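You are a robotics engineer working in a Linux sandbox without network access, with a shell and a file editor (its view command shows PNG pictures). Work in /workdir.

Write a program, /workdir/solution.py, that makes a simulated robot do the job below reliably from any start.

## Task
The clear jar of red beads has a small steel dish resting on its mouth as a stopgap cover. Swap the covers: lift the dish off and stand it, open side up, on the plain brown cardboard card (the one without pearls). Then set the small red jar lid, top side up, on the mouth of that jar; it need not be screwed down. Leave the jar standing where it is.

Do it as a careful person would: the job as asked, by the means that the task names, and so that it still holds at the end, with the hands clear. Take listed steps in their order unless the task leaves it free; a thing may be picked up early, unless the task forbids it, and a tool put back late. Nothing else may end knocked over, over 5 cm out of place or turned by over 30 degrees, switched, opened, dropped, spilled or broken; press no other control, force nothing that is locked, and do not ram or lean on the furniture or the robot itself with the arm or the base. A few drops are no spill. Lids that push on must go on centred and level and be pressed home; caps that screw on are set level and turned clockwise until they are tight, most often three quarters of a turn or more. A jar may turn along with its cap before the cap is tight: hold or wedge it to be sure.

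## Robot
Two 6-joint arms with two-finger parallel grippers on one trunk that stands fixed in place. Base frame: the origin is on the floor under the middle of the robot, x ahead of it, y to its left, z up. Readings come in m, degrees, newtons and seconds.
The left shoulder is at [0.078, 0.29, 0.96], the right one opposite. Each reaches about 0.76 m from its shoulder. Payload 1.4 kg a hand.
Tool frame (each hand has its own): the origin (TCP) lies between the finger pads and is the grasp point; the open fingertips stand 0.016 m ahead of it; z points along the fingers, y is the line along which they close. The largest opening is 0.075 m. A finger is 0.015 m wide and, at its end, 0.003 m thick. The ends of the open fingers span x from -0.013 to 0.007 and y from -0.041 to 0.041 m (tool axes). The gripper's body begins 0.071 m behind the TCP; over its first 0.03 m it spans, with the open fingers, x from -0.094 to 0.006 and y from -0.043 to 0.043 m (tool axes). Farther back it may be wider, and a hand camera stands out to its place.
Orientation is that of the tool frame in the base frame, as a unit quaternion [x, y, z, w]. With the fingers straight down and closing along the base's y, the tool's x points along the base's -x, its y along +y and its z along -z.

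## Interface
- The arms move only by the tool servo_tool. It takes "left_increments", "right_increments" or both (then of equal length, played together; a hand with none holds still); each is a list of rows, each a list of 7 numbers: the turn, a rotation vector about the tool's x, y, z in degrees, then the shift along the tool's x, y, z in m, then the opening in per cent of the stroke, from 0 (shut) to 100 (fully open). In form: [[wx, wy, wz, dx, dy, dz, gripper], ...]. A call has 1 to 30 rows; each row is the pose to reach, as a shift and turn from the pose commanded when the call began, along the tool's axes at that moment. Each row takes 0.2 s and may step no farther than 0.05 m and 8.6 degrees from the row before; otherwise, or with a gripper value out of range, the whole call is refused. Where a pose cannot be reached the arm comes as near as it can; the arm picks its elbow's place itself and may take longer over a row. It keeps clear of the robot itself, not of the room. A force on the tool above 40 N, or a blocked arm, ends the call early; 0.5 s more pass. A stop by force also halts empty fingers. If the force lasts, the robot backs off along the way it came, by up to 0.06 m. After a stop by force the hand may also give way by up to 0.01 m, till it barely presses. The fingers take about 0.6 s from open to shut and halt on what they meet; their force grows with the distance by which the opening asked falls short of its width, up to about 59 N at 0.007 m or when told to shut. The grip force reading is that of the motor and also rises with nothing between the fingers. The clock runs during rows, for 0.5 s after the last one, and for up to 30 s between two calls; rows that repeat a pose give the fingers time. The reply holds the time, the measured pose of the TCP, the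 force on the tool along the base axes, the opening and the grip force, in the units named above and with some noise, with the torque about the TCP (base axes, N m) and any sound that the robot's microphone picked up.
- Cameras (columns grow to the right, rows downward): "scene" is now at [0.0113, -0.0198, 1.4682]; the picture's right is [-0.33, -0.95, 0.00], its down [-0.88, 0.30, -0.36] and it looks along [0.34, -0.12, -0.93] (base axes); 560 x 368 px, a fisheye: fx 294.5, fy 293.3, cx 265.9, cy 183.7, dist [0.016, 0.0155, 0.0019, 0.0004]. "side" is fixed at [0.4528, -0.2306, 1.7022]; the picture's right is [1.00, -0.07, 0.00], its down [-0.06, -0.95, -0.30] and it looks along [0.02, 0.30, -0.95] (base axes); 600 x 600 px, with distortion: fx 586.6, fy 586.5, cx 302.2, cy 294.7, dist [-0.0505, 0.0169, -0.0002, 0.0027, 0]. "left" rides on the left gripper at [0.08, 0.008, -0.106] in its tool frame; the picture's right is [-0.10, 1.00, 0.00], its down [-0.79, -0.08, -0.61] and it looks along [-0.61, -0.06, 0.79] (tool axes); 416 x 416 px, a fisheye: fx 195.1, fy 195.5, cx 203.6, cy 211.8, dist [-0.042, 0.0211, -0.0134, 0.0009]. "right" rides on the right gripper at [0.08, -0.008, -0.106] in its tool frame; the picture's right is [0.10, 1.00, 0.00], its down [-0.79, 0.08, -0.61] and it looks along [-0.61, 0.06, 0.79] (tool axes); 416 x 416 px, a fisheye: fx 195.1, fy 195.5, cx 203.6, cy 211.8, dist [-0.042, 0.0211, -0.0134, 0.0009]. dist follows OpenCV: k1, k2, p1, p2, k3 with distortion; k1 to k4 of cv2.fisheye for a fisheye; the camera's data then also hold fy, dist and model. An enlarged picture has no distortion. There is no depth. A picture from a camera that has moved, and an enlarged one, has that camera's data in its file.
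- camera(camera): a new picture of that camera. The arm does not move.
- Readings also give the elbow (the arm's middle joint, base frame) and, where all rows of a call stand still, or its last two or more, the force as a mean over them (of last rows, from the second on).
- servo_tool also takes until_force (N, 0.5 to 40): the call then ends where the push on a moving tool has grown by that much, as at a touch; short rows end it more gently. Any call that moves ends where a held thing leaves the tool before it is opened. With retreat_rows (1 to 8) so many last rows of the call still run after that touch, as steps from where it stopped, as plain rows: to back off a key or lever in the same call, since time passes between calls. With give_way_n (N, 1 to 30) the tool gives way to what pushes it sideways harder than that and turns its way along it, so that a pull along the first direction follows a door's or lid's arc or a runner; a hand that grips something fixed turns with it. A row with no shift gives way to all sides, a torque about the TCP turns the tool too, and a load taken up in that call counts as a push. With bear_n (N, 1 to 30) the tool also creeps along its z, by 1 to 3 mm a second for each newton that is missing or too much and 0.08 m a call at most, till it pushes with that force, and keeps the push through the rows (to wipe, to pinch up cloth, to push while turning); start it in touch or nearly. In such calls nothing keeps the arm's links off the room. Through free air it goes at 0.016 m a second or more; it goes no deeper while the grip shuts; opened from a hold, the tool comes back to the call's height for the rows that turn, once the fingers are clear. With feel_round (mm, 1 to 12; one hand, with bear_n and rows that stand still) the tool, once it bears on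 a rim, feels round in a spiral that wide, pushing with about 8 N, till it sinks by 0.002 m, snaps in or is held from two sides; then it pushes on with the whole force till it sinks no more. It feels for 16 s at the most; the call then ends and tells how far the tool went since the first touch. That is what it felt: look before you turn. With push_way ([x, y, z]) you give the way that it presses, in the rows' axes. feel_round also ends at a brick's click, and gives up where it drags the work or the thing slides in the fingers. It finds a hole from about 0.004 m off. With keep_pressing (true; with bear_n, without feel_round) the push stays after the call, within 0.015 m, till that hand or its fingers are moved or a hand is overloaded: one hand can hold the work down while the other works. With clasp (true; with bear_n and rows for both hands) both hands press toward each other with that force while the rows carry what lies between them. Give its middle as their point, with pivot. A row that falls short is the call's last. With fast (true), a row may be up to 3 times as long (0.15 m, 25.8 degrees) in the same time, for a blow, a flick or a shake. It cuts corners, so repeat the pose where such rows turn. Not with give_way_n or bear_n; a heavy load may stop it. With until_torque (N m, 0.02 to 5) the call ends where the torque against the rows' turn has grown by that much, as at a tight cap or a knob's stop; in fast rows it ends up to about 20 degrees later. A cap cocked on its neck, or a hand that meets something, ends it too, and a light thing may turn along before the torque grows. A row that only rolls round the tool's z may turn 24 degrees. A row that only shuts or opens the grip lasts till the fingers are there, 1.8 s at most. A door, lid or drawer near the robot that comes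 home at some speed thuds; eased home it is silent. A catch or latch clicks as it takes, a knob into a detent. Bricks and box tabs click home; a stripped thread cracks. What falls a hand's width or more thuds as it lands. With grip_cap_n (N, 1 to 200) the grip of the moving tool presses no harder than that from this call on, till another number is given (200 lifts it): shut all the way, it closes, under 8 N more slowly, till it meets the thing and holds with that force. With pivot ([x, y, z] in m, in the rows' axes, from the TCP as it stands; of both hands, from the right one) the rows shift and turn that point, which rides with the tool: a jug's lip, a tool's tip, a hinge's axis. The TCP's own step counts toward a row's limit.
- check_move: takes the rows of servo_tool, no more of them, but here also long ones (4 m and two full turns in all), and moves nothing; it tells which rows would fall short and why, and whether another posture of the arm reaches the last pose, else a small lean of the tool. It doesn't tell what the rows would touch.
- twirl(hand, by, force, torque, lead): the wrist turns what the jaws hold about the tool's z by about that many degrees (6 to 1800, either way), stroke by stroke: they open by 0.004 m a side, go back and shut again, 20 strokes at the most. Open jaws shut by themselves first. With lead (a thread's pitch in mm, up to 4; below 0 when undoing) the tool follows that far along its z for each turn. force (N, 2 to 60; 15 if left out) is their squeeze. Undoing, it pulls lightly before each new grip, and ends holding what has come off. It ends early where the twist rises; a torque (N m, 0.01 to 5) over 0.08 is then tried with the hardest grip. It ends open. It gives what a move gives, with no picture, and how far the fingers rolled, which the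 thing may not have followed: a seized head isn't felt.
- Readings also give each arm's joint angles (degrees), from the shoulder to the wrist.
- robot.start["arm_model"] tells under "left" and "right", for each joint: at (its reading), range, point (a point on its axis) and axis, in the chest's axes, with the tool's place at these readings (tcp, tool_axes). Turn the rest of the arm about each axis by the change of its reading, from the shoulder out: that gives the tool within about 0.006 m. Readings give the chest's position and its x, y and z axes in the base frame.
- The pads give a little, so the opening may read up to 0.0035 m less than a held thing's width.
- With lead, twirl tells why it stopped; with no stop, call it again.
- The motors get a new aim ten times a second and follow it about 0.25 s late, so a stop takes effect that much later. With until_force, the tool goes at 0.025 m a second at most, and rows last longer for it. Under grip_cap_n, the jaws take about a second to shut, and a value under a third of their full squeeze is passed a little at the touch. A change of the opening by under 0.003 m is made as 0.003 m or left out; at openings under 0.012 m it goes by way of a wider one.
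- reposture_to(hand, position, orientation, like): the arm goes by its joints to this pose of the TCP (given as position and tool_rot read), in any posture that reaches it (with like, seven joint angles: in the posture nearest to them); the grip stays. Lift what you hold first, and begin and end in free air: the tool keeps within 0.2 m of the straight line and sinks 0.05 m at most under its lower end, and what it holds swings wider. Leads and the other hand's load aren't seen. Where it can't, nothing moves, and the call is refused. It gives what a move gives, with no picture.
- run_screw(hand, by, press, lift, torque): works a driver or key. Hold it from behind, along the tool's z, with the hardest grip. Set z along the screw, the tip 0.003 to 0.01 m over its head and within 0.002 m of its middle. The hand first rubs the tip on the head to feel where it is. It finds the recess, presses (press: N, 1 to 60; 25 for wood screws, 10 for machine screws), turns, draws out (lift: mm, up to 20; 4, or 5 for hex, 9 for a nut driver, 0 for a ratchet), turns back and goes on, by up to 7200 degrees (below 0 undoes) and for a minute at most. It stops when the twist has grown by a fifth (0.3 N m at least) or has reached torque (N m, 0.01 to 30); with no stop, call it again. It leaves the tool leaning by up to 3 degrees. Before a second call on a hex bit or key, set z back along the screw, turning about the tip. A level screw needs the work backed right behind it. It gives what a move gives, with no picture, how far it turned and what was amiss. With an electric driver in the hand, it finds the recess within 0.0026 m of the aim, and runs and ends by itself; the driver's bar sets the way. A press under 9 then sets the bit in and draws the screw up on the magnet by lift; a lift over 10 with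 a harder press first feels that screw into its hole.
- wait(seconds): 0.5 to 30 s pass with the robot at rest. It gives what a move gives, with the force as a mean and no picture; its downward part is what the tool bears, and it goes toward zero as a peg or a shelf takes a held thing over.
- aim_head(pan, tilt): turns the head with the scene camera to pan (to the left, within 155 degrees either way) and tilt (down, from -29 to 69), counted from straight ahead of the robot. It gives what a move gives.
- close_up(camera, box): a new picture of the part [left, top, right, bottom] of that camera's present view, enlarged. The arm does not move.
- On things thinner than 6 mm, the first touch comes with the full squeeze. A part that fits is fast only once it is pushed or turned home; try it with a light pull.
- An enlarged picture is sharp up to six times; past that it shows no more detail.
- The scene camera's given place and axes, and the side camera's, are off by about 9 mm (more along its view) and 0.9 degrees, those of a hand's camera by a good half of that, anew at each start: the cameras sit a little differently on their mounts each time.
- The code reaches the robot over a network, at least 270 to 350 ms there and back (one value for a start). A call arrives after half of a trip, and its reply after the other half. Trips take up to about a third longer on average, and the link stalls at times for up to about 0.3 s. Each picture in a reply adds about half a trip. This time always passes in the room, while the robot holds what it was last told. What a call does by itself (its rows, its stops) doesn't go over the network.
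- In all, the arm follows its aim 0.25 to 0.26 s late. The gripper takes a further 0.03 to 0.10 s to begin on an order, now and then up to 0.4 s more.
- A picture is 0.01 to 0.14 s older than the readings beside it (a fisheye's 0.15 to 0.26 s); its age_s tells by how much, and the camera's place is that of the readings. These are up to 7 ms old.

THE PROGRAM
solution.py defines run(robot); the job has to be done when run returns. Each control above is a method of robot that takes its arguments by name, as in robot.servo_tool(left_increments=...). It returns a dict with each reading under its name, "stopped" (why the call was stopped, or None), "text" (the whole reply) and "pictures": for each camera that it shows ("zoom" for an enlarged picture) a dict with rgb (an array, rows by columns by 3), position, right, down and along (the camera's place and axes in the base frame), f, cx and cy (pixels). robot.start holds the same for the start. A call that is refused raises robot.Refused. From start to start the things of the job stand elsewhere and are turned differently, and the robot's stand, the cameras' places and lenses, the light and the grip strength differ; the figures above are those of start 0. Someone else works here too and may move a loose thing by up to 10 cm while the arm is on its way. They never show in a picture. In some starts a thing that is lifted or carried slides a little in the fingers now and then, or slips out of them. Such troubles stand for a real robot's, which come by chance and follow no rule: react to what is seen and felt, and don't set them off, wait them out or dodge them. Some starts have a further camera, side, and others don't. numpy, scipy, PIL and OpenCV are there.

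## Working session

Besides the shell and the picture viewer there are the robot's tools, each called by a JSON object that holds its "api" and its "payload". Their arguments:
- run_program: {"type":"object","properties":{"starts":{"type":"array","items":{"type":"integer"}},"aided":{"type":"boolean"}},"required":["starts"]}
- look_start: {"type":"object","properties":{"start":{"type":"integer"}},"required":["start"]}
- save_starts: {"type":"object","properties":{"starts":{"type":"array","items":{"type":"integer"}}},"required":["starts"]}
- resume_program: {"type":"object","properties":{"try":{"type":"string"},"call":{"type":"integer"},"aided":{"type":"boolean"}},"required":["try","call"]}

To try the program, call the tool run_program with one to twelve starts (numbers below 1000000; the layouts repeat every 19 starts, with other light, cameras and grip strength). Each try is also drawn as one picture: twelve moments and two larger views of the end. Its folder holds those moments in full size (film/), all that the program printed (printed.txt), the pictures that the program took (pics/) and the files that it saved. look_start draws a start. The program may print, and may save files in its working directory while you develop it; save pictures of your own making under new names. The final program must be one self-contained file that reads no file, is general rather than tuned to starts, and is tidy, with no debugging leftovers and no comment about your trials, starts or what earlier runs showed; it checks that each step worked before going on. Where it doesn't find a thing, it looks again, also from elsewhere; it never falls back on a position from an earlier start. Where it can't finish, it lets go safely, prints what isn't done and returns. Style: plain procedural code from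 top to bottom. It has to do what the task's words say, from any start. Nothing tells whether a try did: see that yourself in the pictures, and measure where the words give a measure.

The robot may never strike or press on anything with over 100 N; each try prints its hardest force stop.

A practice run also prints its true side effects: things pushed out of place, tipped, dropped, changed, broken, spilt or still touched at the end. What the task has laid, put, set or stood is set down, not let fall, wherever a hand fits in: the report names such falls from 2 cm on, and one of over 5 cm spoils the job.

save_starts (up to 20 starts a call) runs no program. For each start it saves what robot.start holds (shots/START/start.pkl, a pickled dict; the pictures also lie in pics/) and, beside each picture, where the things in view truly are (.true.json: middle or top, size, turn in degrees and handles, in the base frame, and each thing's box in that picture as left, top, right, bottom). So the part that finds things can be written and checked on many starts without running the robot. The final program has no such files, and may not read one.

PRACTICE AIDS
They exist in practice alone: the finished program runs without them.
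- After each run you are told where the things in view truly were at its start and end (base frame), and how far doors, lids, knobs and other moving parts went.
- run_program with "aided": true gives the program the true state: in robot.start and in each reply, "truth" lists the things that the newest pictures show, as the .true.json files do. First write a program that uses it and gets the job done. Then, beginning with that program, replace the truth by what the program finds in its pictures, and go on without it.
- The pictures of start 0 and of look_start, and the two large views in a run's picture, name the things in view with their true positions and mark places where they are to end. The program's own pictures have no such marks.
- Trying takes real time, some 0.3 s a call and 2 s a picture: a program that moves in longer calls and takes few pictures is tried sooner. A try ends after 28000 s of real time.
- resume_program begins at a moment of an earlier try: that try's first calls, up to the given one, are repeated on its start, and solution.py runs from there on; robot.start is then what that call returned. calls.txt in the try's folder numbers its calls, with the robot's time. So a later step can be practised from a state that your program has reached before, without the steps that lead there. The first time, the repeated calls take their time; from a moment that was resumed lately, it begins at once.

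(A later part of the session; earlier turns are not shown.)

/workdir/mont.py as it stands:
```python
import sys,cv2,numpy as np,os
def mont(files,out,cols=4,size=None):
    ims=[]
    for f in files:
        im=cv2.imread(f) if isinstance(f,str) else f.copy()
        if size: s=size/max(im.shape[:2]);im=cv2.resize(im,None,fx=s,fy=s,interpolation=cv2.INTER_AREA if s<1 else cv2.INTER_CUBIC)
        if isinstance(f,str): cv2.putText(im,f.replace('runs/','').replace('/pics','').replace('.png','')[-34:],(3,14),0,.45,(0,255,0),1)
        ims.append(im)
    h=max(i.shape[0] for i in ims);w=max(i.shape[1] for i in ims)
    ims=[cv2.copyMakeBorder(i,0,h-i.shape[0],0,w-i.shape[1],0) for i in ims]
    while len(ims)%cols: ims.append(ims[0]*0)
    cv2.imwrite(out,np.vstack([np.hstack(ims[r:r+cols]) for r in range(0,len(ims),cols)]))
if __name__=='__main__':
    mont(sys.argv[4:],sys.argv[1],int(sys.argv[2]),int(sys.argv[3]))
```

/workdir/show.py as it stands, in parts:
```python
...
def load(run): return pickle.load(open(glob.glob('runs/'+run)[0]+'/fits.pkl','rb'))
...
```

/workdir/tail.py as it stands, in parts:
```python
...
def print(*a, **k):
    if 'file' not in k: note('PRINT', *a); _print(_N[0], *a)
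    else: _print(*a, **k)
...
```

```bash
cd /workdir && cat tail.py fault.py mk.py show.py ed.py; cat runs/016_start16/notes.txt | head -120; ls runs/016_start16
```

```text
# ---- development wrapper
import pickle, sys, traceback
np.set_printoptions(precision=1, suppress=True, linewidth=170)
_F = open('notes.txt', 'w'); _LOG = []; _T = {}; _N = [0]
def note(*a): print(_N[0], *a, file=_F, flush=True)
class _Robot:
    def __init__(s, r): s._r = r; s.start = r.start; s.Refused = r.Refused
    def __getattr__(s, n):
        def call(**k):
            r = getattr(s._r, n)(**k); _N[0] += 1
            for t in r.get('truth', []): _T[t['name']] = t
            if r.get('stopped'): note('STOP', r['text'][:300])
            return r
        return call
_fit, _move, _lj, _run, _inspect, _pick, _cand = fit, move, jar_under_lid, run, inspect, pick, candidates
_NAME = {'lid': ('jar lid', -.0065), 'jar': ('red bead jar', .044), 'dish': ('steel dish', -.0175), 'card': ('plain winding card', .001)}
def fit(view, kind, guess, reach, **k):
    pose, share = _fit(view, kind, guess, reach, **k)
    who = sys._getframe(1).f_code.co_name + '<' + sys._getframe(2).f_code.co_name
    t = _T.get(_NAME.get(kind, (0,))[0])
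    note('fit', len(_LOG), who, kind, 'share %.2f' % share, 'at', pose[0] * 1000, 'moved', (pose[0] - guess[0]) * 1000, 'tilt', np.degrees(pose[1][:2, 2]),
         *(('err', (pose[0] - t['centre'] - _NAME[kind][1] * UP) * 1000, t.get('tilt')) if t else ()))
    _LOG.append(dict(call=_N[0], who=who, view=dict(view), kind=kind, guess=guess, reach=reach, k=k, pose=pose, share=share, truth=t))
    return pose, share
def candidates(view, kind, places, turns, blur, count, spacing):
    out = _cand(view, kind, places, turns, blur, count, spacing)
    if sys._getframe(1).f_code.co_name == 'hunt':
        note('hunt', len(_LOG), kind, [p[0] * 1000 for p in out])
        _LOG.append(dict(call=_N[0], who='wide', view=dict(view), kind=kind, pose=out[0] if out else None, share=0))
    return out
def move(arm, pose, **k):
    before = arm.pose[0]
    try: _move(arm, pose, **k)
    finally: note('  move', sys._getframe(1).f_code.co_name, arm.name[0], 'at', arm.pose[0] * 1000, 'by', (arm.pose[0] - before) * 1000, 'lead', (arm.aim[0] - arm.pose[0]) * 1000, 'gap %.1f' % (arm.gap * 1000))
def inspect(*a):
    r = _inspect(*a); note('INSPECT', a[1], '%.1f %.1f %.1f' % (r[0] * 1000, r[1] * 1000, r[2])); return r
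def jar_under_lid(arm, jar):
    jar = _lj(arm, jar)
    if jar is None: note('LOST'); return None
    off = relative(jar, load_pose(arm))
    note('OFFSET', off[0] * 1000, 'lid tilt', np.degrees(relative(jar, load_pose(arm))[1][:2, 2]), 'jar', np.degrees(jar[1][:2, 2]), 'grip', arm.grip[0] * 1000)
    return jar
def pick(arm, kind, place, grip, yaw):
    note('PICK', kind, arm.name, place * 1000, 'yaw %.0f tilt %.0f' % (yaw, angle_between(grip[1][2], -UP)), 'grip', grip[0] * 1000, 'ease %.0f' % ease(arm, tool_pose(grip, (place, turn('z', yaw)))))
    r = _pick(arm, kind, place, grip, yaw)
    note('PICKED', arm.grip[0] * 1000); return r
_print = print
def print(*a, **k):
    if 'file' not in k: note('PRINT', *a); _print(_N[0], *a)
    else: _print(*a, **k)
def run(robot):
    try: _run(_Robot(robot))
    except Exception: print(traceback.format_exc())
    finally: pickle.dump(_LOG, open('fits.pkl', 'wb'))

# ---- fault injection (practice only)
_FAULT = [None]
_locate, _move2, _run2, _hook = locate, move, run, hook_lid_on
def locate(arms, known, kind, heights):
    pose = _locate(arms, known, kind, heights)
    f = _FAULT[0]
    if f and f[0] == 'shift' and f[1] == kind:
        _FAULT[0] = None; note('FAULT', f)
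        known[kind] = pose = pose[0] + np.array([f[2], f[3], 0]), pose[1]
    return pose
_survey2, _sight2 = survey, sight
def survey(robot, kind, places):
    f = _FAULT[0]
    return None if f and f[0] == 'blind' else _survey2(robot, kind, places)
def sight(arm, kind, guess, reach):
    f = _FAULT[0]
    if f and f[0] == 'lose' and kind == f[1] and reach < 0.02:
        _moves[0] += 1
        if _moves[0] == f[2]: _FAULT[0] = None; note('FAULT', f); return None
    return _sight2(arm, kind, guess, reach)
_moves = [0]
def move(arm, pose, **k):
    f = _FAULT[0]
    if f and f[0] == 'drop' and arm.load == f[1]:
        _moves[0] += 1
        if _moves[0] == f[2]:
            _FAULT[0] = None; note('FAULT', f)
            load, arm.load = arm.load, None
            _move2(arm, (arm.aim[0] + f[3] * (pose[0] - arm.aim[0]), arm.aim[1]), pace=0.02)
            _move2(arm, arm.aim, opening=30 if load == 'dish' else 75, hold=1)
            _move2(arm, arm.aim, opening=0, hold=3)
            arm.load = load
    _move2(arm, pose, **k)
def hook_lid_on(arm, jar):
    f = _FAULT[0]
    if f and f[0] == 'aside':
        _FAULT[0] = None; raise Setback('injected')
    if f and f[0] == 'again':
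        _FAULT[0] = None; _hook(arm, jar); return None
    if f and f[0] == 'cock':
        _FAULT[0] = None; note('FAULT', f)
        for _ in range(12):
            jar = jar_under_lid(arm, jar); off = relative(jar, load_pose(arm))[0]
            if off[2] < 0.004: break
            steer(arm, jar[1] @ (np.array([f[1], f[2], max(off[2] - 0.01, 0.001)]) - off))
        return jar
    return _hook(arm, jar)
def run(robot):
    for t in robot.start['truth']:
        if t['name'] in ('steel dish', 'red bead jar'):
            _FAULT[0] = min(_FAULTS, key=lambda e: np.linalg.norm(np.array(e[0]) - t['centre'][:2]))[1]
    print('fault', _FAULT[0])
    _run2(robot)
import sys,pickle
L=pickle.load(open('lay.pkl','rb'))
F=eval(sys.argv[1])
open('solution.py','w').write(open('core.py').read()+open('tail.py').read()+open('fault.py').read()+'_FAULTS = %r\n'%[(L[k%19]['steel dish']['centre'][:2],f) for k,f in F.items()])
import sys,pickle,re,glob,numpy as np,cv2
from core import *
from mont import mont
def load(run): return pickle.load(open(glob.glob('runs/'+run)[0]+'/fits.pkl','rb'))
def draw(e,text,S=1):
    v=e['view'];im=cv2.resize(v['rgb'][:,:,::-1],None,fx=S,fy=S,interpolation=cv2.INTER_CUBIC)
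    if e['pose'] is not None:
        px,_=trace(v,outline_of(e['kind'],(v['position']-e['pose'][0])@e['pose'][1]),*e['pose'])
        for a in px:
            if np.abs(a).max()<3000: cv2.circle(im,tuple(int(x) for x in ((a+.5)*S-.5)*16),18,(0,255,0) if e['share']>.5 else (255,0,255),-1,cv2.LINE_AA,4)
    cv2.putText(im,text,(3,18),0,.6,(255,255,0),2);return im
if __name__=='__main__':
    ims=[]
    for spec in sys.argv[3:]:
        run,sel=spec.split(':');L=load(run)
        for i,e in enumerate(L):
            if (re.fullmatch(r'[\d,-]+',sel) and any(int(r.split('-')[0])<=i<=int(r.split('-')[-1]) for r in sel.split(','))) or re.search(sel,e['who']+' '+e['kind']):
                ims.append(draw(e,'%s #%d %s %.2f'%(run.split('start')[-1],i,e['kind'],e['share'])))
    mont(ims,'pics/m.png',int(sys.argv[1]),int(sys.argv[2]));print(len(ims))
def edit(pairs,f='core.py'):
    s=open(f).read()
    for a,b in pairs:
        assert s.count(a)==1,(s.count(a),a)
        s=s.replace(a,b)
    open(f,'w').write(s)
def func(name,new,f='core.py'):
    s=open(f).read();a=s.index('\ndef '+name+'(')+1;b=s.find('\n\n\n',a)
    if b<0: b=len(s)
    open(f,'w').write(s[:a]+new.strip('\n')+s[b:] if new else s[:a]+s[b+3:])
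0 PRINT fault ('lose', 'lid', 4)
1 fit 0 calibrate<run fingers share 1.00 at [318.5 236.1 975. ] moved [-1.2  5.6 -1.4] tilt [-0.1  0.1]
2 fit 1 calibrate<run fingers share 1.00 at [265.2 -65.5 971.1] moved [-1.  -2.8 -6. ] tilt [0.3 0.2]
3   move move l at [ 217.9  420.5 1026.1] by [-101.8  190.    49.7] lead [ 2.1 -0.5  3.9] gap 75.0
4   move move r at [ 218.6 -420.2 1029.3] by [ -47.6 -357.5   52.2] lead [1.4 0.2 0.7] gap 75.0
7 hunt 2 dish [array([564.,  64., 848.]), array([644.,  76., 760.]), array([700., 292., 760.]), array([616., 260., 848.]), array([556.,  40., 760.])]
8 fit 3 hunt<survey dish share 0.74 at [562.5  63.9 847.4] moved [-1.5 -0.1 -0.6] tilt [ 0.  -0.1] err [13.5 11.9 -0.1] 0
11 hunt 4 card [array([380., 280., 760.]), array([756., 380., 760.]), array([ 480., -220.,  760.]), array([ 540., -252.,  760.]), array([656., -28., 760.])]
12 fit 5 hunt<survey card share 0.96 at [372.5 274.5 774.4] moved [-7.5 -5.5 14.4] tilt [ 0.  -0.2] err [ 2.5  6.5 12.4] 0
12 PICK dish left [562.   63.8 848. ] yaw -15 tilt 37 grip [ 20.4 -34.9  37.1] ease 51
13   move move l at [568.3 110.4 962.2] by [ 350.4 -310.1  -63.9] lead [ 0.8 -2.9 -2.2] gap 75.0
14   move move l at [569.  109.4 946.5] by [  0.7  -1.  -15.7] lead [ 0.1 -1.9 -6.1] gap 75.0
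15 fit 6 sight<sight dish share 0.92 at [549.3  50.1 845.6] moved [-12.7 -13.7  -2.4] tilt [ 0.8 -0.5] err [ 0.3 -1.9 -1.9] 0
16   move move l at [559.7  93.3 924.9] by [ -8.9 -16.3 -21.5] lead [-1.5 -1.5 -7.8] gap 38.0
17 fit 7 sight<sight dish share 0.77 at [550.   50.3 845.9] moved [0.7 0.1 0.3] tilt [ 0.7 -0.4] err [ 1.  -1.7 -1.6] 0
18   move move l at [557.7  93.7 903.5] by [ -1.7   0.4 -21.3] lead [-0.8 -1.  -7.7] gap 38.0
19 fit 8 sight<sight dish share 0.87 at [550.6  49.9 845.9] moved [ 0.6 -0.3  0. ] tilt [ 0.7 -0.4] err [ 1.6 -2.1 -1.6] 0
20   move move l at [558.8  93.2 890.5] by [  1.3  -0.7 -12.9] lead [-1.  -0.5 -7.6] gap 38.0
21 fit 9 sight<sight dish share 0.86 at [550.5  49.6 845.6] moved [-0.1 -0.3 -0.3] tilt [ 0.7 -0.4] err [ 1.5 -2.4 -1.9] 0
22   move move l at [559.6  92.8 882.9] by [ 1.4 -0.5 -7. ] lead [-1.8 -0.  -7.8] gap 38.0
23 fit 10 sight<sight dish share 0.81 at [550.8  49.8 845.9] moved [0.3 0.2 0.3] tilt [ 0.7 -0.4] err [ 1.8 -2.2 -1.6] 0
24   move move l at [559.3  93.8 878.1] by [ 0.2  0.6 -4.1] lead [-2.1 -0.6 -6.8] gap 38.0
25 fit 11 sight<sight dish share 0.77 at [551.1  49.8 846.1] moved [ 0.3 -0.   0.2] tilt [ 0.7 -0.4] err [ 2.1 -2.2 -1.4] 0
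26   move move l at [560.4  91.5 878.5] by [ 1.5 -1.8  0.3] lead [-3.2  1.7 -7.2] gap 4.2
27   move move l at [558.   92.9 915.9] by [-2.4  1.4 37.4] lead [ 2.4 -1.4 12.6] gap 4.2
27 PICKED [ 22.1 -33.3  35.8]
28   move move l at [380.9 324.  929.2] by [-177.1  231.1   13.3] lead [-1.1 -1.1  1.1] gap 4.2
29 fit 12 check_load<carry_over dish share 0.74 at [384.3 283.8 897.7] moved [3.7 2.5 0.9] tilt [ 0.  -2.5] err [ 3.3  0.8 -1.8] 2
30 fit 13 sight<sight card share 1.00 at [369.  270.1 761.1] moved [-10.5  -9.9   1.1] tilt [0.8 0.9] err [-1.   2.1 -0.9] 0
31   move move l at [364.7 314.5 892.9] by [-15.9  -9.6 -36.2] lead [ 1.5 -1.6 -1.6] gap 4.2
32 fit 14 check_load<lower_dish dish share 0.80 at [367.9 272.5 863.2] moved [-0.2 -0.1 -0.2] tilt [0.6 0.5] err [ 3.9 -0.5 -2.3] 1
33 fit 15 sight<sight card share 1.00 at [370.4 269.6 760.2] moved [ 1.4 -0.5 -0.9] tilt [0.8 0.8] err [ 0.4  1.6 -1.8] 0
34   move move l at [369.4 312.8 839.2] by [  5.   -1.5 -53.5] lead [ 0.1 -1.3 -1.3] gap 4.2
35 fit 16 check_load<lower_dish dish share 0.78 at [372.6 270.6 810.2] moved [-0.   0.1 -0.2] tilt [0.7 1.3] err [ 3.6 -1.4 -2.3] 2
36 fit 17 sight<sight card share 1.00 at [370.3 269.1 760.5] moved [-0.1 -0.5  0.4] tilt [0.8 0.4] err [ 0.3  1.1 -1.5] 0
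37   move move l at [367.6 310.5 815.4] by [ -1.7  -2.3 -23.7] lead [ 0.1 -0.1 -1.5] gap 4.2
38 fit 18 check_load<lower_dish dish share 0.76 at [370.4 268.8 785.4] moved [-0.4  0.2 -0.5] tilt [0.7 0.3] err [ 3.4 -1.2 -3.1] 1
39 fit 19 sight<sight card share 1.00 at [370.1 268.6 760.2] moved [-0.2 -0.5 -0.3] tilt [0.8 0.3] err [ 0.1  0.6 -1.8] 0
40   move move l at [368.5 310.8 802.5] by [  1.3   0.3 -12.5] lead [-0.8 -0.4 -1.7] gap 4.2
41   move move l at [366.9 310.5 794.9] by [-1.6 -0.3 -7.6] lead [-0.7 -0.3 -1.9] gap 4.2
42   move move l at [367.  310.6 791.2] by [ 0.1  0.1 -3.7] lead [-0.8 -0.3 -2.2] gap 4.2
43   move move l at [368.  310.7 788.3] by [ 1.   0.1 -2.9] lead [-1.8 -0.3 -3.3] gap 4.2
44   move move l at [371.5 310.  788. ] by [ 3.5 -0.7 -0.3] lead [-5.3  0.5 -7. ] gap 4.2
45   move move l at [373.6 309.  787.8] by [ 2.1 -1.  -0.2] lead [ -7.4   1.2 -10.8] gap 4.2
46   move move l at [367.8 309.8 785. ] by [-5.8  0.8 -2.8] lead [-1.6  0.4 -2. ] gap 34.2
47   move move l at [366.9 308.9 841. ] by [-0.9 -0.9 56. ] lead [0.9 0.9 4. ] gap 34.2
48   move move l at [367.2 309.2 841.9] by [0.3 0.3 0.9] lead [0.6 0.6 3.1] gap 74.6
49 fit 20 inspect<inspect dish share 0.84 at [377.2 266.  758.3] moved [ 7.1 -2.6 -2. ] tilt [ 1.2 -0.2] err [ 3.2 -1.  -3.2] 0
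49 fit 21 inspect<inspect card share 1.00 at [370.2 268.8 760.8] moved [-7.   2.8  2.5] tilt [0.9 0.2] err [ 0.2  0.8 -1.2] 0
49 INSPECT dish 7.5 -2.4 0.4
50   move move l at [366.4 307.9 955.3] by [ -0.9  -1.4 113.6] lead [0.9 1.4 4.7] gap 74.6
51   move move l at [ 218.4  418.2 1026.2] by [-148.   110.3   70.9] lead [1.6 1.8 3.8] gap 74.6
52   move move r at [ 219.4 -421.4 1030.2] by [ 0.8 -1.2  0.9] lead [ 0.6  1.4 -0.2] gap 75.0
55 hunt 22 lid [array([648.,  -4., 760.]), array([580. ,  -4. , 841.5]), array([652. , 340. , 841.5]), array([732., 384., 760.]), array([356., 256., 760.])]
56 fit 23 hunt<survey lid share 1.00 at [644.1  -5.4 763.5] moved [-3.9 -1.4  3.5] tilt [0.  0.1] err [11.1 12.6  4. ] 0
59 hunt 24 jar [array([592.,  -4., 848.]), array([564.,  64., 848.]), array([660., 348., 848.]), array([520.,  60., 848.]), array([820., -52., 848.])]
60 fit 25 hunt<survey jar share 0.55 at [584.6  -4.4 851. ] moved [-7.4 -0.4  3. ] tilt [-5.1  0.1] err [ 35.6 -56.4   3. ] 0
61 fit 26 hunt<survey jar share 0.91 at [559.4  63.8 851.4] moved [-4.6 -0.2  3.4] tilt [ 0.4 -0. ] err [10.4 11.8  3.4] 0
61 PICK lid right [647.1  -5.5 760. ] yaw 17 tilt 44 grip [ 7.6  0.  16.9] ease 18
62   move move r at [616.9 -23.6 965.4] by [397.5 397.8 -64.8] lead [ 0.1  4.2 -5.4] gap 75.0
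63   move move r at [644.6  -8.4 898.4] by [ 27.7  15.2 -67. ] lead [ -3.5   1.1 -10.9] gap 75.0
64 fit 27 sight<sight lid share 1.00 at [641.7   0.6 770.9] moved [-5.4  6.1 10.9] tilt [-0.2 -4.1] err [ 8.7 18.6 11.4] 0
65   move move r at [628.4 -10.3 852.8] by [-15.8  -1.6 -44.9] lead [ 4.3  1.9 14.9] gap 75.0
66 fit 28 sight<sight lid share 0.00 at [641.7   0.6 770.9] moved [0. 0. 0.] tilt [-0.2 -4.1] err [ 8.7 18.6 11.4] 0
66 PRINT the lid is not where it was
67   move move l at [ 219.1  418.5 1026.7] by [0.7 0.3 0.5] lead [0.9 1.5 3.3] gap 74.6
68   move move r at [623.  -12.9 983.9] by [ -7.9  -4.2 126.3] lead [ -2.7  -1.2 -23.9] gap 75.0
69   move move r at [ 220.7 -420.8 1025.3] by [-402.3 -407.9   41.4] lead [-0.7  0.8  4.7] gap 75.0
72 hunt 29 lid [array([648.,  -4., 760.]), array([580. ,  -4. , 841.5]), array([652. , 340. , 841.5]), array([732., 384., 760.]), array([356., 256., 760.])]
73 fit 30 hunt<survey lid share 1.00 at [644.1  -5.4 763.5] moved [-3.9 -1.4  3.5] tilt [ 0. -0.] err [11.1 12.6  4. ] 0
76 hunt 31 jar [array([592.,  -4., 848.]), array([564.,  64., 848.]), array([660., 348., 848.]), array([520.,  60., 848.]), array([320., 244., 848.])]
77 fit 32 hunt<survey jar share 0.60 at [583.8  -4.3 852.1] moved [-8.2 -0.3  4.1] tilt [-5.   0.2] err [ 34.8 -56.3   4.1] 0
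78 fit 33 hunt<survey jar share 0.90 at [558.9  63.7 852. ] moved [-5.1 -0.3  4. ] tilt [ 0.5 -0. ] err [ 9.9 11.7  4. ] 0
78 PICK lid right [647.1  -5.4 760. ] yaw 17 tilt 44 grip [ 7.6  0.  16.9] ease 18
79   move move r at [622.5 -21.4 975.1] by [401.8 399.4 -50.2] lead [ -5.5   2.  -15.1] gap 75.0
80   move move r at [643.3  -9.7 894.7] by [ 20.8  11.7 -80.4] lead [-2.2  2.5 -7.2] gap 75.0
81 fit 34 sight<sight lid share 1.00 at [638.9  -0.2 770. ] moved [-8.2  5.3 10. ] tilt [-0.4 -3.9] err [ 5.9 17.8 10.5] 0
82   move move r at [630.5  -9.  865. ] by [-12.2   0.4 -30.3] lead [0.6 0.9 4.3] gap 75.0
83 fit 35 sight<sight lid share 0.00 at [638.9  -0.2 770. ] moved [0. 0. 0.] tilt [-0.4 -3.9] err [ 5.9 17.8 10.5] 0
83 PRINT the lid is not where it was
84   move move l at [ 219.3  418.8 1027.3] by [0.2 0.3 0.6] lead [0.7 1.2 2.7] gap 74.6
85   move move r at [620.  -14.6 965.9] by [-10.9  -5.7  99.9] lead [ 0.2  0.2 -5.9] gap 75.0
86   move move r at [ 218.6 -420.8 1025.4] by [-401.4 -406.2   59.5] lead [1.4 0.8 4.6] gap 75.0
89 hunt 36 lid [array([648.,  -4., 760.]), array([580. ,  -4. , 841.5]), array([652. , 340. , 841.5]), array([732., 384., 760.]), array([356., 256., 760.])]
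90 fit 37 hunt<survey lid share 1.00 at [644.   -5.4 763.6] moved [-4.  -1.4  3.6] tilt [0.  0.2] err [11.  12.6  4.1] 0
93 hunt 38 jar [array([592.,  -4., 848.]), array([564.,  64., 848.]), array([660., 348., 848.]), array([520.,  60., 848.]), array([820., -52., 848.])]
94 fit 39 hunt<survey jar share 0.59 at [584.1  -4.5 851.7] moved [-7.9 -0.5  3.7] tilt [-5. -0.] err [ 35.1 -56.5   3.7] 0
95 fit 40 hunt<survey jar share 0.88 at [559.1  63.7 851.9] moved [-4.9 -0.3  3.9] tilt [ 0.5 -0.1] err [10.1 11.7  3.9] 0
95 PICK lid right [647.1  -5.5 760. ] yaw 17 tilt 44 grip [ 7.6  0.  16.9] ease 18
96   move move r at [618.  -21.5 967.7] by [399.4 399.3 -57.7] lead [-1.   2.1 -7.7] gap 75.0
97   move move r at [639.2  -8.2 891.5] by [ 21.2  13.3 -76.2] lead [ 1.9  0.9 -4. ] gap 75.0
98 fit 41 sight<sight lid share 0.97 at [638.1  -0.7 769.8] moved [-9.   4.7  9.8] tilt [-0.6 -4.2] err [ 5.1 17.3 10.3] 0
99   move move r at [632.4  -7.6 868.8] by [ -6.6   0.3 -23. ] lead [ 0.7 -2.   3.7] gap 75.0
100 fit 42 sight<sight lid share 0.00 at [638.1  -0.7 769.8] moved [0. 0. 0.] tilt [-0.6 -4.2] err [ 5.1 17.3 10.3] 0
100 PRINT the lid is not where it was
101   move move l at [ 219.5  419.  1027.6] by [0.2 0.2 0.3] lead [0.5 1.  2.4] gap 74.6
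102   move move r at [623.  -11.4 965. ] by [-11.   -4.6  92.7] lead [ 3.   0.5 -5. ] gap 75.0
103   move move r at [ 220.2 -418.7 1026.9] by [-402.8 -407.3   61.9] lead [-0.2 -1.3  3.1] gap 75.0
106 hunt 43 lid [array([648.,  -4., 760.]), array([580. ,  -4. , 841.5]), array([652. , 340. , 841.5]), array([732., 384., 760.]), array([356., 256., 760.])]
107 fit 44 hunt<survey lid share 1.00 at [643.9  -5.4 763.7] moved [-4.1 -1.4  3.7] tilt [0.  0.1] err [10.9 12.6  4.2] 0
110 hunt 45 jar [array([592.,  -4., 848.]), array([564.,  64., 848.]), array([660., 348., 848.]), array([520.,  60., 848.]), array([324., 236., 848.])]
111 fit 46 hunt<survey jar share 0.57 at [585.8  -4.4 849.7] moved [-6.2 -0.4  1.7] tilt [-5.3  0.2] err [ 36.8 -56.4   1.7] 0
112 fit 47 hunt<survey jar share 0.92 at [559.3  63.8 851.6] moved [-4.7 -0.2  3.6] tilt [ 0.5 -0. ] err [10.3 11.8  3.6] 0
112 PICK lid right [647.1  -5.5 760. ] yaw 17 tilt 44 grip [ 7.6  0.  16.9] ease 18
113   move move r at [616.8 -20.9 971.6] by [396.6 397.8 -55.3] lead [  0.2   1.5 -11.6] gap 75.0
114   move move r at [640.8  -9.2 892.7] by [ 24.   11.7 -78.9] lead [ 0.3  1.9 -5.2] gap 75.0
115 fit 48 sight<sight lid share 0.98 at [638.3  -2.  769.6] moved [-8.8  3.5  9.6] tilt [-0.6 -4.2] err [ 5.3 16.  10.1] 0
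116   move move r at [631.5  -9.9 868. ] by [ -9.   -0.7 -25. ] lead [ 0.6 -0.4  3.1] gap 75.0
116 FAULT ('lose', 'lid', 4)
116 PRINT the lid is not where it was
117   move move l at [ 219.5  419.2 1027.8] by [0.  0.2 0.2] lead [0.5 0.8 2.2] gap 74.6
118   move move r at [625.4 -12.7 979.7] by [ -6.1  -2.8 111.7] lead [ -1.9  -1.3 -19.7] gap 75.0
119   move move r at [ 220.8 -420.5 1026.8] by [-404.6 -407.8   47.1] lead [-0.8  0.5  3.2] gap 75.0
122 hunt 49 lid [array([648.,  -4., 760.]), array([580. ,  -4. , 841.5]), array([652. , 340. , 841.5]), array([732., 384., 760.]), array([356., 256., 760.])]
123 fit 50 hunt<survey lid share 1.00 at [644.2  -5.4 763.4] moved [-3.8 -1.4  3.4] tilt [-0.1  0.1] err [11.2 12.6  3.9] 0
126 hunt 51 jar [array([592.,  -4., 848.]), array([564.,  64., 848.]), array([660., 348., 848.]), array([520.,  60., 848.]), array([320., 244., 848.])]
127 fit 52 hunt<survey jar share 0.57 at [584.9  -4.5 850.7] moved [-7.1 -0.5  2.7] tilt [-5.1 -0.1] err [ 35.9 -56.5   2.7] 0
128 fit 53 hunt<survey jar share 0.91 at [559.   63.7 852. ] moved [-5.  -0.3  4. ] tilt [ 0.6 -0. ] err [10.  11.7  4. ] 0
128 PICK lid right [647.1  -5.5 760. ] yaw 17 tilt 44 grip [ 7.6  0.  16.9] ease 18
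129   move move r at [620.5 -20.1 968.4] by [399.7 400.4 -58.4] lead [-3.5  0.7 -8.4] gap 75.0
calls.txt
film
film.png
fits.pkl
notes.txt
pics
printed.txt
solution.py
```

```bash
cd /workdir && python show.py 3 500 016_start16:27,28,34,35,41,42
```

```text
6
```

View /workdir/pics/m.png

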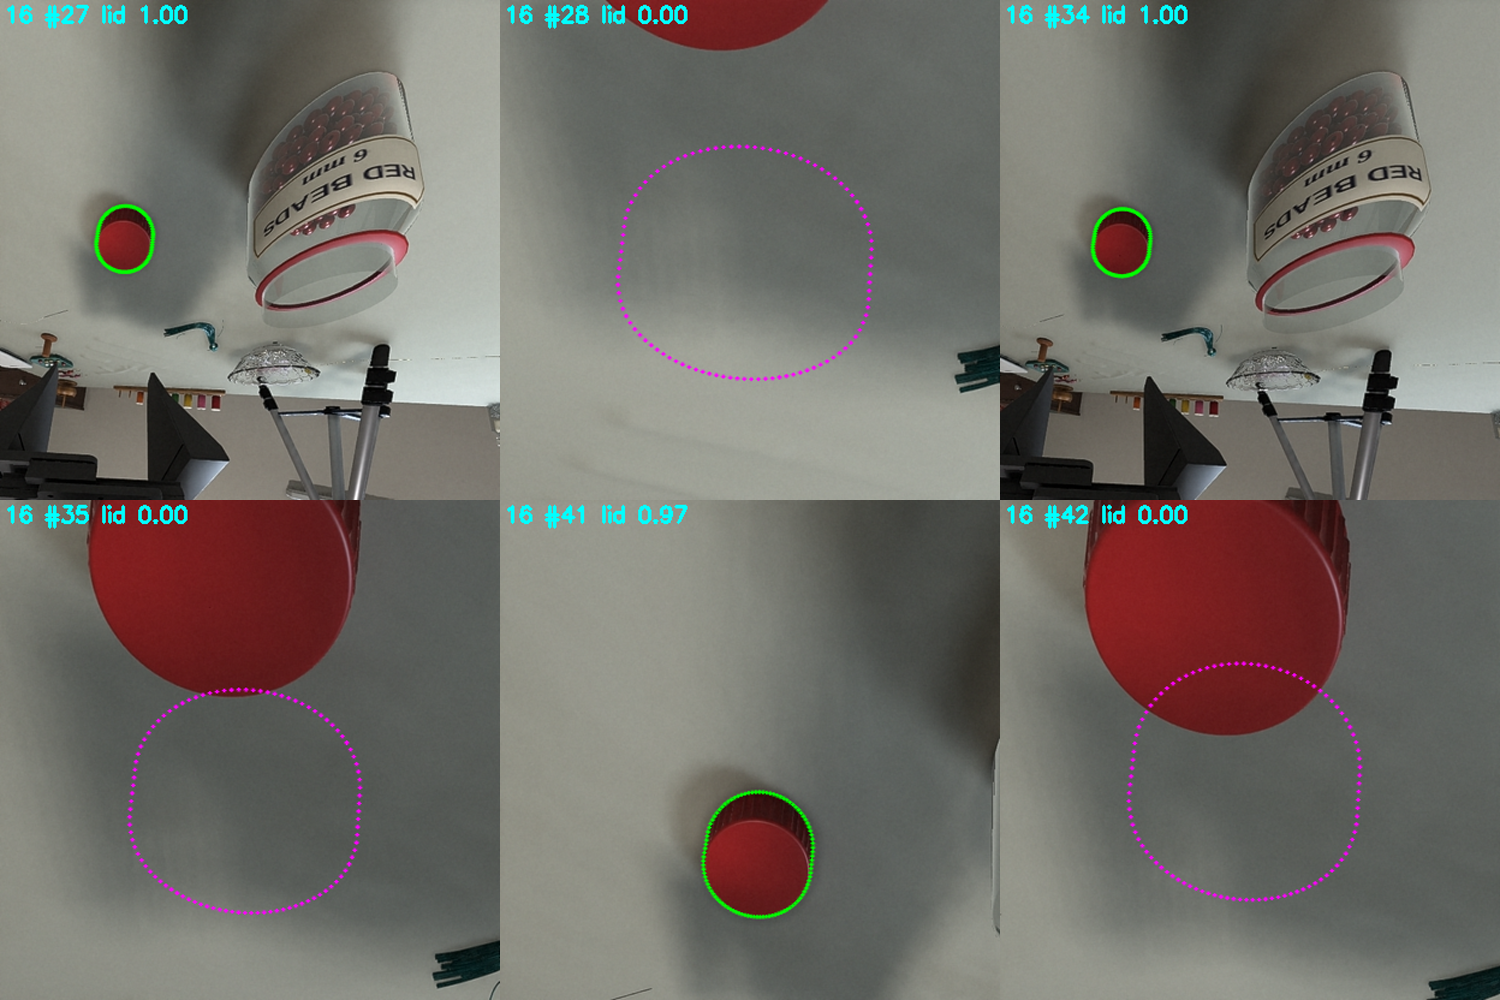

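```bash
cd /workdir && sed -n 58,72p runs/016_start16/calls.txt | cut -c1-400; ls runs/016_start16/pics | head -100 | tail -50; cat runs/016_start16/printed.txt; ls runs | tail -40
```

```text
58 73.5 s camera
59 74.0 s close_up
60 74.9 s close_up
61 75.5 s close_up
62 80.8 s servo_tool
63 83.4 s servo_tool
64 83.7 s close_up
65 85.7 s servo_tool
66 86.0 s close_up
67 87.7 s servo_tool
68 89.3 s servo_tool
69 94.5 s servo_tool
70 95.9 s aim_head
71 96.2 s camera
72 96.7 s close_up
045_zoom.json
045_zoom.png
057_zoom.json
057_zoom.png
064_scene.json
064_scene.png
065_zoom.json
065_zoom.png
066_zoom.json
066_zoom.png
068_scene.json
068_scene.png
069_zoom.json
069_zoom.png
070_zoom.json
070_zoom.png
071_zoom.json
071_zoom.png
075_zoom.json
075_zoom.png
077_zoom.json
077_zoom.png
084_scene.json
084_scene.png
085_zoom.json
085_zoom.png
086_zoom.json
086_zoom.png
088_scene.json
088_scene.png
089_zoom.json
089_zoom.png
090_zoom.json
090_zoom.png
091_zoom.json
091_zoom.png
095_zoom.json
095_zoom.png
097_zoom.json
097_zoom.png
104_scene.json
104_scene.png
105_zoom.json
105_zoom.png
106_zoom.json
106_zoom.png
108_scene.json
108_scene.png
109_zoom.json
109_zoom.png
0 fault ('lose', 'lid', 4)
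66 the lid is not where it was
83 the lid is not where it was
100 the lid is not where it was
116 the lid is not where it was
133 the lid is not where it was
136 Not done: the dish is on the card, but the lid is not on the jar.
010_start6
010_start7
011_start13
012_start0
012_start1
012_start10
012_start13
012_start3
012_start6
013_start23
013_start24
013_start27
013_start3
013_start30
013_start31
013_start33
013_start34
014_start35
014_start36
014_start40
014_start47
014_start58
014_start69
015_start1
015_start11
015_start13
015_start14
015_start15
015_start17
015_start4
015_start5
015_start9
016_start12
016_start13
016_start14
016_start16
016_start17
016_start4
016_start5
016_start9
```

```bash
cd /workdir && python - <<'E'
import pickle,numpy as np
from core import *
np.set_printoptions(precision=3,suppress=True,linewidth=170)
L=pickle.load(open('runs/016_start16/fits.pkl','rb'))
for i in (27,28,34,35,41,42,48):
    v=L[i]['view'];print(i,{k:(v[k]) for k in v if k not in('rgb','hidden')})
E
grep -n "PICK lid" -A14 runs/014_start35/notes.txt 2>/dev/null | head -40; grep -n "PICK lid" -A14 runs/013_start16/notes.txt | head -40
```

```text
27 {'position': array([ 0.516, -0.051,  0.92 ]), 'right': array([-0.345,  0.936, -0.061]), 'down': array([0.098, 0.1  , 0.99 ]), 'along': array([ 0.933,  0.336, -0.126]), 'f': 152.2, 'cx': 89.5, 'cy': 326.1, 'age_s': 0.231}
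28 {'position': array([ 0.505, -0.055,  0.885]), 'right': array([-0.365,  0.931, -0.016]), 'down': array([0.144, 0.074, 0.987]), 'along': array([ 0.919,  0.358, -0.161]), 'f': 733.7, 'cx': 191.1, 'cy': 603.2, 'age_s': 0.237}
34 {'position': array([ 0.514, -0.052,  0.919]), 'right': array([-0.344,  0.937, -0.064]), 'down': array([0.101, 0.104, 0.989]), 'along': array([ 0.933,  0.334, -0.131]), 'f': 153.7, 'cx': 86.1, 'cy': 329.5, 'age_s': 0.234}
35 {'position': array([ 0.504, -0.055,  0.891]), 'right': array([-0.362,  0.932, -0.021]), 'down': array([0.122, 0.07 , 0.99 ]), 'along': array([ 0.924,  0.356, -0.14 ]), 'f': 653.4, 'cx': 187.5, 'cy': 641.8, 'age_s': 0.229}
41 {'position': array([ 0.511, -0.05 ,  0.917]), 'right': array([-0.345,  0.937, -0.061]), 'down': array([0.114, 0.107, 0.988]), 'along': array([ 0.932,  0.334, -0.144]), 'f': 299.0, 'cx': 193.2, 'cy': 531.7, 'age_s': 0.233}
42 {'position': array([ 0.507, -0.053,  0.893]), 'right': array([-0.363,  0.932, -0.013]), 'down': array([0.1  , 0.053, 0.994]), 'along': array([ 0.926,  0.359, -0.113]), 'f': 628.9, 'cx': 194.6, 'cy': 659.0, 'age_s': 0.235}
48 {'position': array([ 0.512, -0.052,  0.917]), 'right': array([-0.345,  0.936, -0.065]), 'down': array([0.107, 0.108, 0.988]), 'along': array([ 0.933,  0.334, -0.138]), 'f': 288.2, 'cx': 186.9, 'cy': 530.9, 'age_s': 0.255}grep: runs/013_start16/notes.txt: No such file or directory
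```

```bash
cd /workdir && cat > solution.py <<'E'
import numpy as np
def run(robot):
    def show(r,tag):
        print(tag, r['time'], np.round(np.array(r['right_position'])*1000,1), r['right_joint angles'], r['right_force'], r['right_elbow'])
    show(robot.start,'start')
    print(robot.start['text'][:1500])
    for i in range(14):
        show(robot.check_move(right_increments=[[0,0,0,0,0,0,100]]) if 0 else robot.camera(camera='right'),'cam')
    for i in range(5):
        show(robot.wait(seconds=0.5),'wait')
    show(robot.wait(seconds=3),'wait3')
    for i in range(6):
        show(robot.camera(camera='right'),'cam')
E
```

```text
(no output)
```

{"api": "resume_program", "payload": {"try": "016_start16", "call": 63}}

```text
start 16: the program crashed; ended at 84 s after 1 calls; force stops 0; side effects: none; picture: runs/017_start16/film.png
truly, at the start (base frame, m): steel dish middle [0.549, 0.052, 0.865], turned -32.0 degrees; plain winding card middle [0.37, 0.268, 0.761], turned -152.0 degrees; jar lid middle [0.633, -0.018, 0.766], turned -45.0 degrees; red bead jar middle [0.549, 0.052, 0.804], turned -32.0 degrees; teal floss middle [0.347, 0.446, 0.761]; teal floss reel middle [0.272, 0.491, 0.786], turned -45.0 degrees; upper front lock middle [0.608, 0.37, 0.831], turned to -0.0 degrees (shut 0.0, open 80.0); lower front lock middle [0.603, 0.364, 0.805], turned to -0.0 degrees (shut 0.0, open 80.0); front leg section middle [0.623, 0.387, 0.867], slid to -0.0 (shut 0.0, open 0.15); front leg foot section middle [0.618, 0.381, 0.846], slid to -0.0 (shut 0.0, open 0.15); front tripod leg middle [0.635, 0.4, 0.919], turned to -0.0 degrees (shut -1.0, open 16.0); front leg brace middle [0.644, 0.409, 0.846], turned to 0.0 degrees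 (shut -2.0, open 60.0); gold thread reel middle [0.503, 0.537, 0.786], turned -45.0 degrees; tilt lock knob middle [0.652, 0.442, 1.096], turned to 0.0 degrees (shut 0.0, open 120.0); tripod middle [0.672, 0.439, 0.951], turned -45.0 degrees; winder spindle middle [0.255, 0.594, 0.784], turned to 0.0 degrees (shut 0.0, open 360.0)
truly, at the end (base frame, m): steel dish middle [0.374, 0.267, 0.779], turned -19.0 degrees; plain winding card middle [0.37, 0.268, 0.761], turned -151.0 degrees; jar lid middle [0.633, -0.018, 0.766], turned -45.0 degrees; red bead jar middle [0.549, 0.052, 0.804], turned -32.0 degrees; tassel floss middle [0.703, 0.14, 0.761]; tassel floss middle [0.703, 0.141, 0.763]; tassel floss middle [0.705, 0.14, 0.762]; tassel floss middle [0.705, 0.142, 0.763]; tassel floss middle [0.707, 0.141, 0.763]; tassel floss middle [0.71, 0.141, 0.763]; tassel floss middle [0.707, 0.145, 0.763]; tassel floss middle [0.709, 0.145, 0.763]; tassel floss middle [0.711, 0.144, 0.763]; tassel floss middle [0.716, 0.142, 0.762]; teal floss reel middle [0.272, 0.491, 0.786], turned -45.0 degrees; teal tassel middle [0.724, 0.197, 0.766], turned 56.0 degrees
truly, parts that move: upper front lock turns from 0 (shut) to 80 (open) degrees: -0 at the start, -0 to -0 on the way, -0 at the end; lower front lock turns from 0 (shut) to 80 (open) degrees: -0 at the start, -0 to -0 on the way, -0 at the end; front leg section slides from 0 (shut) to 150 (open) mm: -0 at the start, -0 to -0 on the way, -0 at the end; front leg foot section slides from 0 (shut) to 150 (open) mm: -0 at the start, -0 to -0 on the way, -0 at the end; front tripod leg turns from -1 (shut) to 16 (open) degrees: -0 at the start, -0 to -0 on the way, -0 at the end; front leg brace turns from -2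 (shut) to 60 (open) degrees: 0 at the start, 0 to 0 on the way, 0 at the end; tilt lock knob turns from 0 (shut) to 120 (open) degrees: 0 at the start, 0 to 0 on the way, 0 at the end; winder spindle turns from 0 (shut) to 360 (open) degrees: 0 at the start, 0 to 0 on the way, 0 at the end
start 83.4 [644.3  -8.3 898.4] [28.0, 69.9, 0.0, 22.7, 42.7, 97.9, 8.6] [-9.8, -6.7, 0.9] [0.297, -0.1739, 1.0511]
time: 83.4
left_position: [0.2189, 0.4184, 1.0266]
left_tool_rot: [-0.257, 0.962, 0.019, 0.086]
left_force: [-1.6, -1.5, -3.0]
left_mean force: [-1.39, -1.32, -2.37]
left_ft_torque: [-0.02, -0.05, 0.03]
left_finger_gap: 0.0746
left_gripper_force: 0.0
left_joint angles: [-36.6, -14.6, 0.0, 105.7, 78.9, 88.5, -6.4]
left_elbow: [0.023, 0.2719, 1.2152]
right_position: [0.6443, -0.0083, 0.8984]
right_tool_rot: [-0.13, 0.914, 0.058, 0.38]
right_force: [-9.8, -6.7, 0.9]
right_mean force: [-10.06, -5.82, -0.5]
right_ft_torque: [0.04, -0.08, 0.02]
right_finger_gap: 0.075
right_gripper_force: 0.0
right_joint angles: [28.0, 69.9, 0.0, 22.7, 42.7, 97.9, 8.6]
right_elbow: [0.297, -0.1739, 1.0511]
right joints allow a turn about the tool's z of: [110.0, -130.0]
chest position: [-0.0001, -0.0, 0.96]
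chest axes: [[1.0, 0.0, 0.0], [0.0, 1.0, 0.0], [0.0, 0.0, 1.0]]
head pan, tilt: [3.1, 58.0]
Traceback (most recent call last):
  File "solution.py", line 8, in run
    show(robot.check_move(right_increments=[[0,0,0,0,0,0,100]]) if 0 else robot.camera(camera='right'),'cam')
    ~~~~^^^^^^^^^^^^^^^^^^^^^^^^^^^^^^^^^^^^^^^^^^^^^^^^^^^^^^^^^^^^^^^^^^^^^^^^^^^^^^^^^^^^^^^^^^^^^^^^^^^^^
  File "solution.py", line 4, in show
    print(tag, r['time'], np.round(np.array(r['right_position'])*1000,1), r['right_joint angles'], r['right_force'], r['right_elbow'])
               ~^^^^^^^^
KeyError: 'time'
```

```bash
cd /workdir && cat > solution.py <<'E'
import numpy as np
def run(robot):
    def show(r,tag):
        if 'time' in r: print(tag, r['time'], np.round(np.array(r['right_position'])*1000,1), r['right_joint angles'], r['right_force'], r['right_elbow'])
        else: print(tag, np.round(np.array(r['pictures']['right']['position'])*1000,1),np.round(r['pictures']['right']['along'],3))
    show(robot.start,'start')
    for i in range(12):
        show(robot.camera(camera='right'),'cam')
    for i in range(8):
        show(robot.wait(seconds=0.5),'wait')
    show(robot.wait(seconds=3),'wait3')
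    for i in range(6):
        show(robot.camera(camera='right'),'cam')
E
```

```text
(no output)
```

{"api": "resume_program", "payload": {"try": "016_start16", "call": 63}}

```text
start 16: the program ran to its end; ended at 107 s after 27 calls; force stops 0; side effects: none; picture: runs/018_start16/film.png
truly, at the start (base frame, m): steel dish middle [0.549, 0.052, 0.865], turned -32.0 degrees; plain winding card middle [0.37, 0.268, 0.761], turned -152.0 degrees; jar lid middle [0.633, -0.018, 0.766], turned -45.0 degrees; red bead jar middle [0.549, 0.052, 0.804], turned -32.0 degrees; teal floss middle [0.347, 0.446, 0.761]; teal floss reel middle [0.272, 0.491, 0.786], turned -45.0 degrees; upper front lock middle [0.608, 0.37, 0.831], turned to -0.0 degrees (shut 0.0, open 80.0); lower front lock middle [0.603, 0.364, 0.805], turned to -0.0 degrees (shut 0.0, open 80.0); front leg section middle [0.623, 0.387, 0.867], slid to -0.0 (shut 0.0, open 0.15); front leg foot section middle [0.618, 0.381, 0.846], slid to -0.0 (shut 0.0, open 0.15); front tripod leg middle [0.635, 0.4, 0.919], turned to -0.0 degrees (shut -1.0, open 16.0); front leg brace middle [0.644, 0.409, 0.846], turned to 0.0 degrees (shut -2.0, open 60.0); gold thread reel middle [0.503, 0.537, 0.786], turned -45.0 degrees; tilt lock knob middle [0.652, 0.442, 1.096], turned to 0.0 degrees (shut 0.0, open 120.0); tripod middle [0.672, 0.439, 0.951], turned -45.0 degrees; winder spindle middle [0.255, 0.594, 0.784], turned to 0.0 degrees (shut 0.0, open 360.0)
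truly, at the end (base frame, m): steel dish middle [0.374, 0.267, 0.779], turned -19.0 degrees; plain winding card middle [0.37, 0.268, 0.761], turned -151.0 degrees; jar lid middle [0.633, -0.018, 0.766], turned -45.0 degrees; red bead jar middle [0.549, 0.052, 0.804], turned -32.0 degrees; tassel floss middle [0.703, 0.14, 0.761]; tassel floss middle [0.703, 0.141, 0.763]; tassel floss middle [0.705, 0.14, 0.762]; tassel floss middle [0.705, 0.142, 0.763]; tassel floss middle [0.707, 0.141, 0.763]; tassel floss middle [0.71, 0.141, 0.763]; tassel floss middle [0.707, 0.145, 0.763]; tassel floss middle [0.709, 0.145, 0.763]; tassel floss middle [0.711, 0.144, 0.763]; tassel floss middle [0.716, 0.142, 0.762]; teal floss reel middle [0.272, 0.491, 0.786], turned -45.0 degrees; teal tassel middle [0.724, 0.197, 0.766], turned 56.0 degrees
truly, parts that move: upper front lock turns from 0 (shut) to 80 (open) degrees: -0 at the start, -0 to -0 on the way, -0 at the end; lower front lock turns from 0 (shut) to 80 (open) degrees: -0 at the start, -0 to -0 on the way, -0 at the end; front leg section slides from 0 (shut) to 150 (open) mm: -0 at the start, -0 to -0 on the way, -0 at the end; front leg foot section slides from 0 (shut) to 150 (open) mm: -0 at the start, -0 to -0 on the way, -0 at the end; front tripod leg turns from -1 (shut) to 16 (open) degrees: -0 at the start, -0 to -0 on the way, -0 at the end; front leg brace turns from -2 (shut) to 60 (open) degrees: 0 at the start, 0 to 0 on the way, 0 at the end; tilt lock knob turns from 0 (shut) to 120 (open) degrees: 0 at the start, 0 to 0 on the way, 0 at the end; winder spindle turns from 0 (shut) to 360 (open) degrees: 0 at the start, 0 to 0 on the way, 0 at the end
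start 83.4 [644.3  -8.3 898.4] [28.0, 69.9, 0.0, 22.7, 42.7, 97.9, 8.6] [-9.8, -6.7, 0.9] [0.297, -0.1739, 1.0511]
cam [520.  -53.1 915.3] [ 0.933  0.336 -0.126]
cam [520.  -53.1 915.3] [ 0.933  0.336 -0.126]
cam [520.  -53.  915.3] [ 0.933  0.336 -0.126]
cam [520.  -53.  915.3] [ 0.933  0.336 -0.126]
cam [520.  -53.  915.3] [ 0.933  0.336 -0.126]
cam [520.  -53.  915.3] [ 0.933  0.336 -0.126]
cam [520.  -53.  915.3] [ 0.933  0.336 -0.126]
cam [520.  -53.  915.3] [ 0.933  0.336 -0.126]
cam [520.  -53.  915.3] [ 0.933  0.336 -0.126]
cam [520.  -53.  915.3] [ 0.933  0.336 -0.126]
cam [520.  -53.  915.3] [ 0.933  0.336 -0.126]
cam [520.1 -53.  915.3] [ 0.933  0.336 -0.126]
wait 90.8 [644.9  -8.4 897.3] [27.9, 70.3, 0.0, 22.2, 42.9, 97.9, 8.6] [-5.2, -3.1, 0.7] [0.297, -0.1739, 1.049]
wait 92.2 [644.9  -8.4 897.3] [27.9, 70.3, 0.0, 22.2, 42.9, 97.9, 8.6] [-5.3, -3.3, 0.4] [0.297, -0.1739, 1.049]
wait 93.5 [644.9  -8.4 897.3] [27.9, 70.3, 0.0, 22.1, 42.9, 97.9, 8.6] [-5.2, -2.7, 0.0] [0.297, -0.1739, 1.049]
wait 94.9 [644.9  -8.3 897.3] [27.9, 70.3, 0.0, 22.1, 42.9, 97.9, 8.6] [-4.8, -3.7, 0.4] [0.297, -0.1739, 1.049]
wait 96.2 [644.9  -8.3 897.2] [27.9, 70.3, 0.0, 22.1, 42.9, 97.9, 8.5] [-4.2, -2.2, 1.0] [0.297, -0.1739, 1.049]
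wait 97.5 [644.9  -8.3 897.2] [27.9, 70.4, 0.0, 22.1, 42.9, 97.9, 8.5] [-3.9, -1.9, 1.0] [0.297, -0.1739, 1.049]
wait 98.9 [644.9  -8.3 897.2] [27.9, 70.4, 0.0, 22.1, 42.9, 97.9, 8.5] [-5.4, -2.3, 0.3] [0.297, -0.1739, 1.049]
wait 100.2 [644.9  -8.2 897.2] [27.9, 70.4, 0.0, 22.1, 42.9, 97.9, 8.5] [-5.3, -2.6, 0.5] [0.297, -0.1739, 1.049]
wait3 104.0 [644.9  -8.2 897.1] [27.9, 70.4, 0.0, 22.0, 43.0, 97.9, 8.5] [-5.4, -2.7, 0.9] [0.297, -0.1739, 1.049]
cam [520.1 -52.8 915. ] [ 0.933  0.337 -0.126]
cam [520.1 -52.8 915. ] [ 0.933  0.337 -0.126]
cam [520.1 -52.8 915. ] [ 0.933  0.337 -0.126]
cam [520.1 -52.8 915. ] [ 0.933  0.337 -0.126]
cam [520.1 -52.7 915. ] [ 0.933  0.337 -0.126]
cam [520.1 -52.7 915. ] [ 0.933  0.337 -0.126]
```

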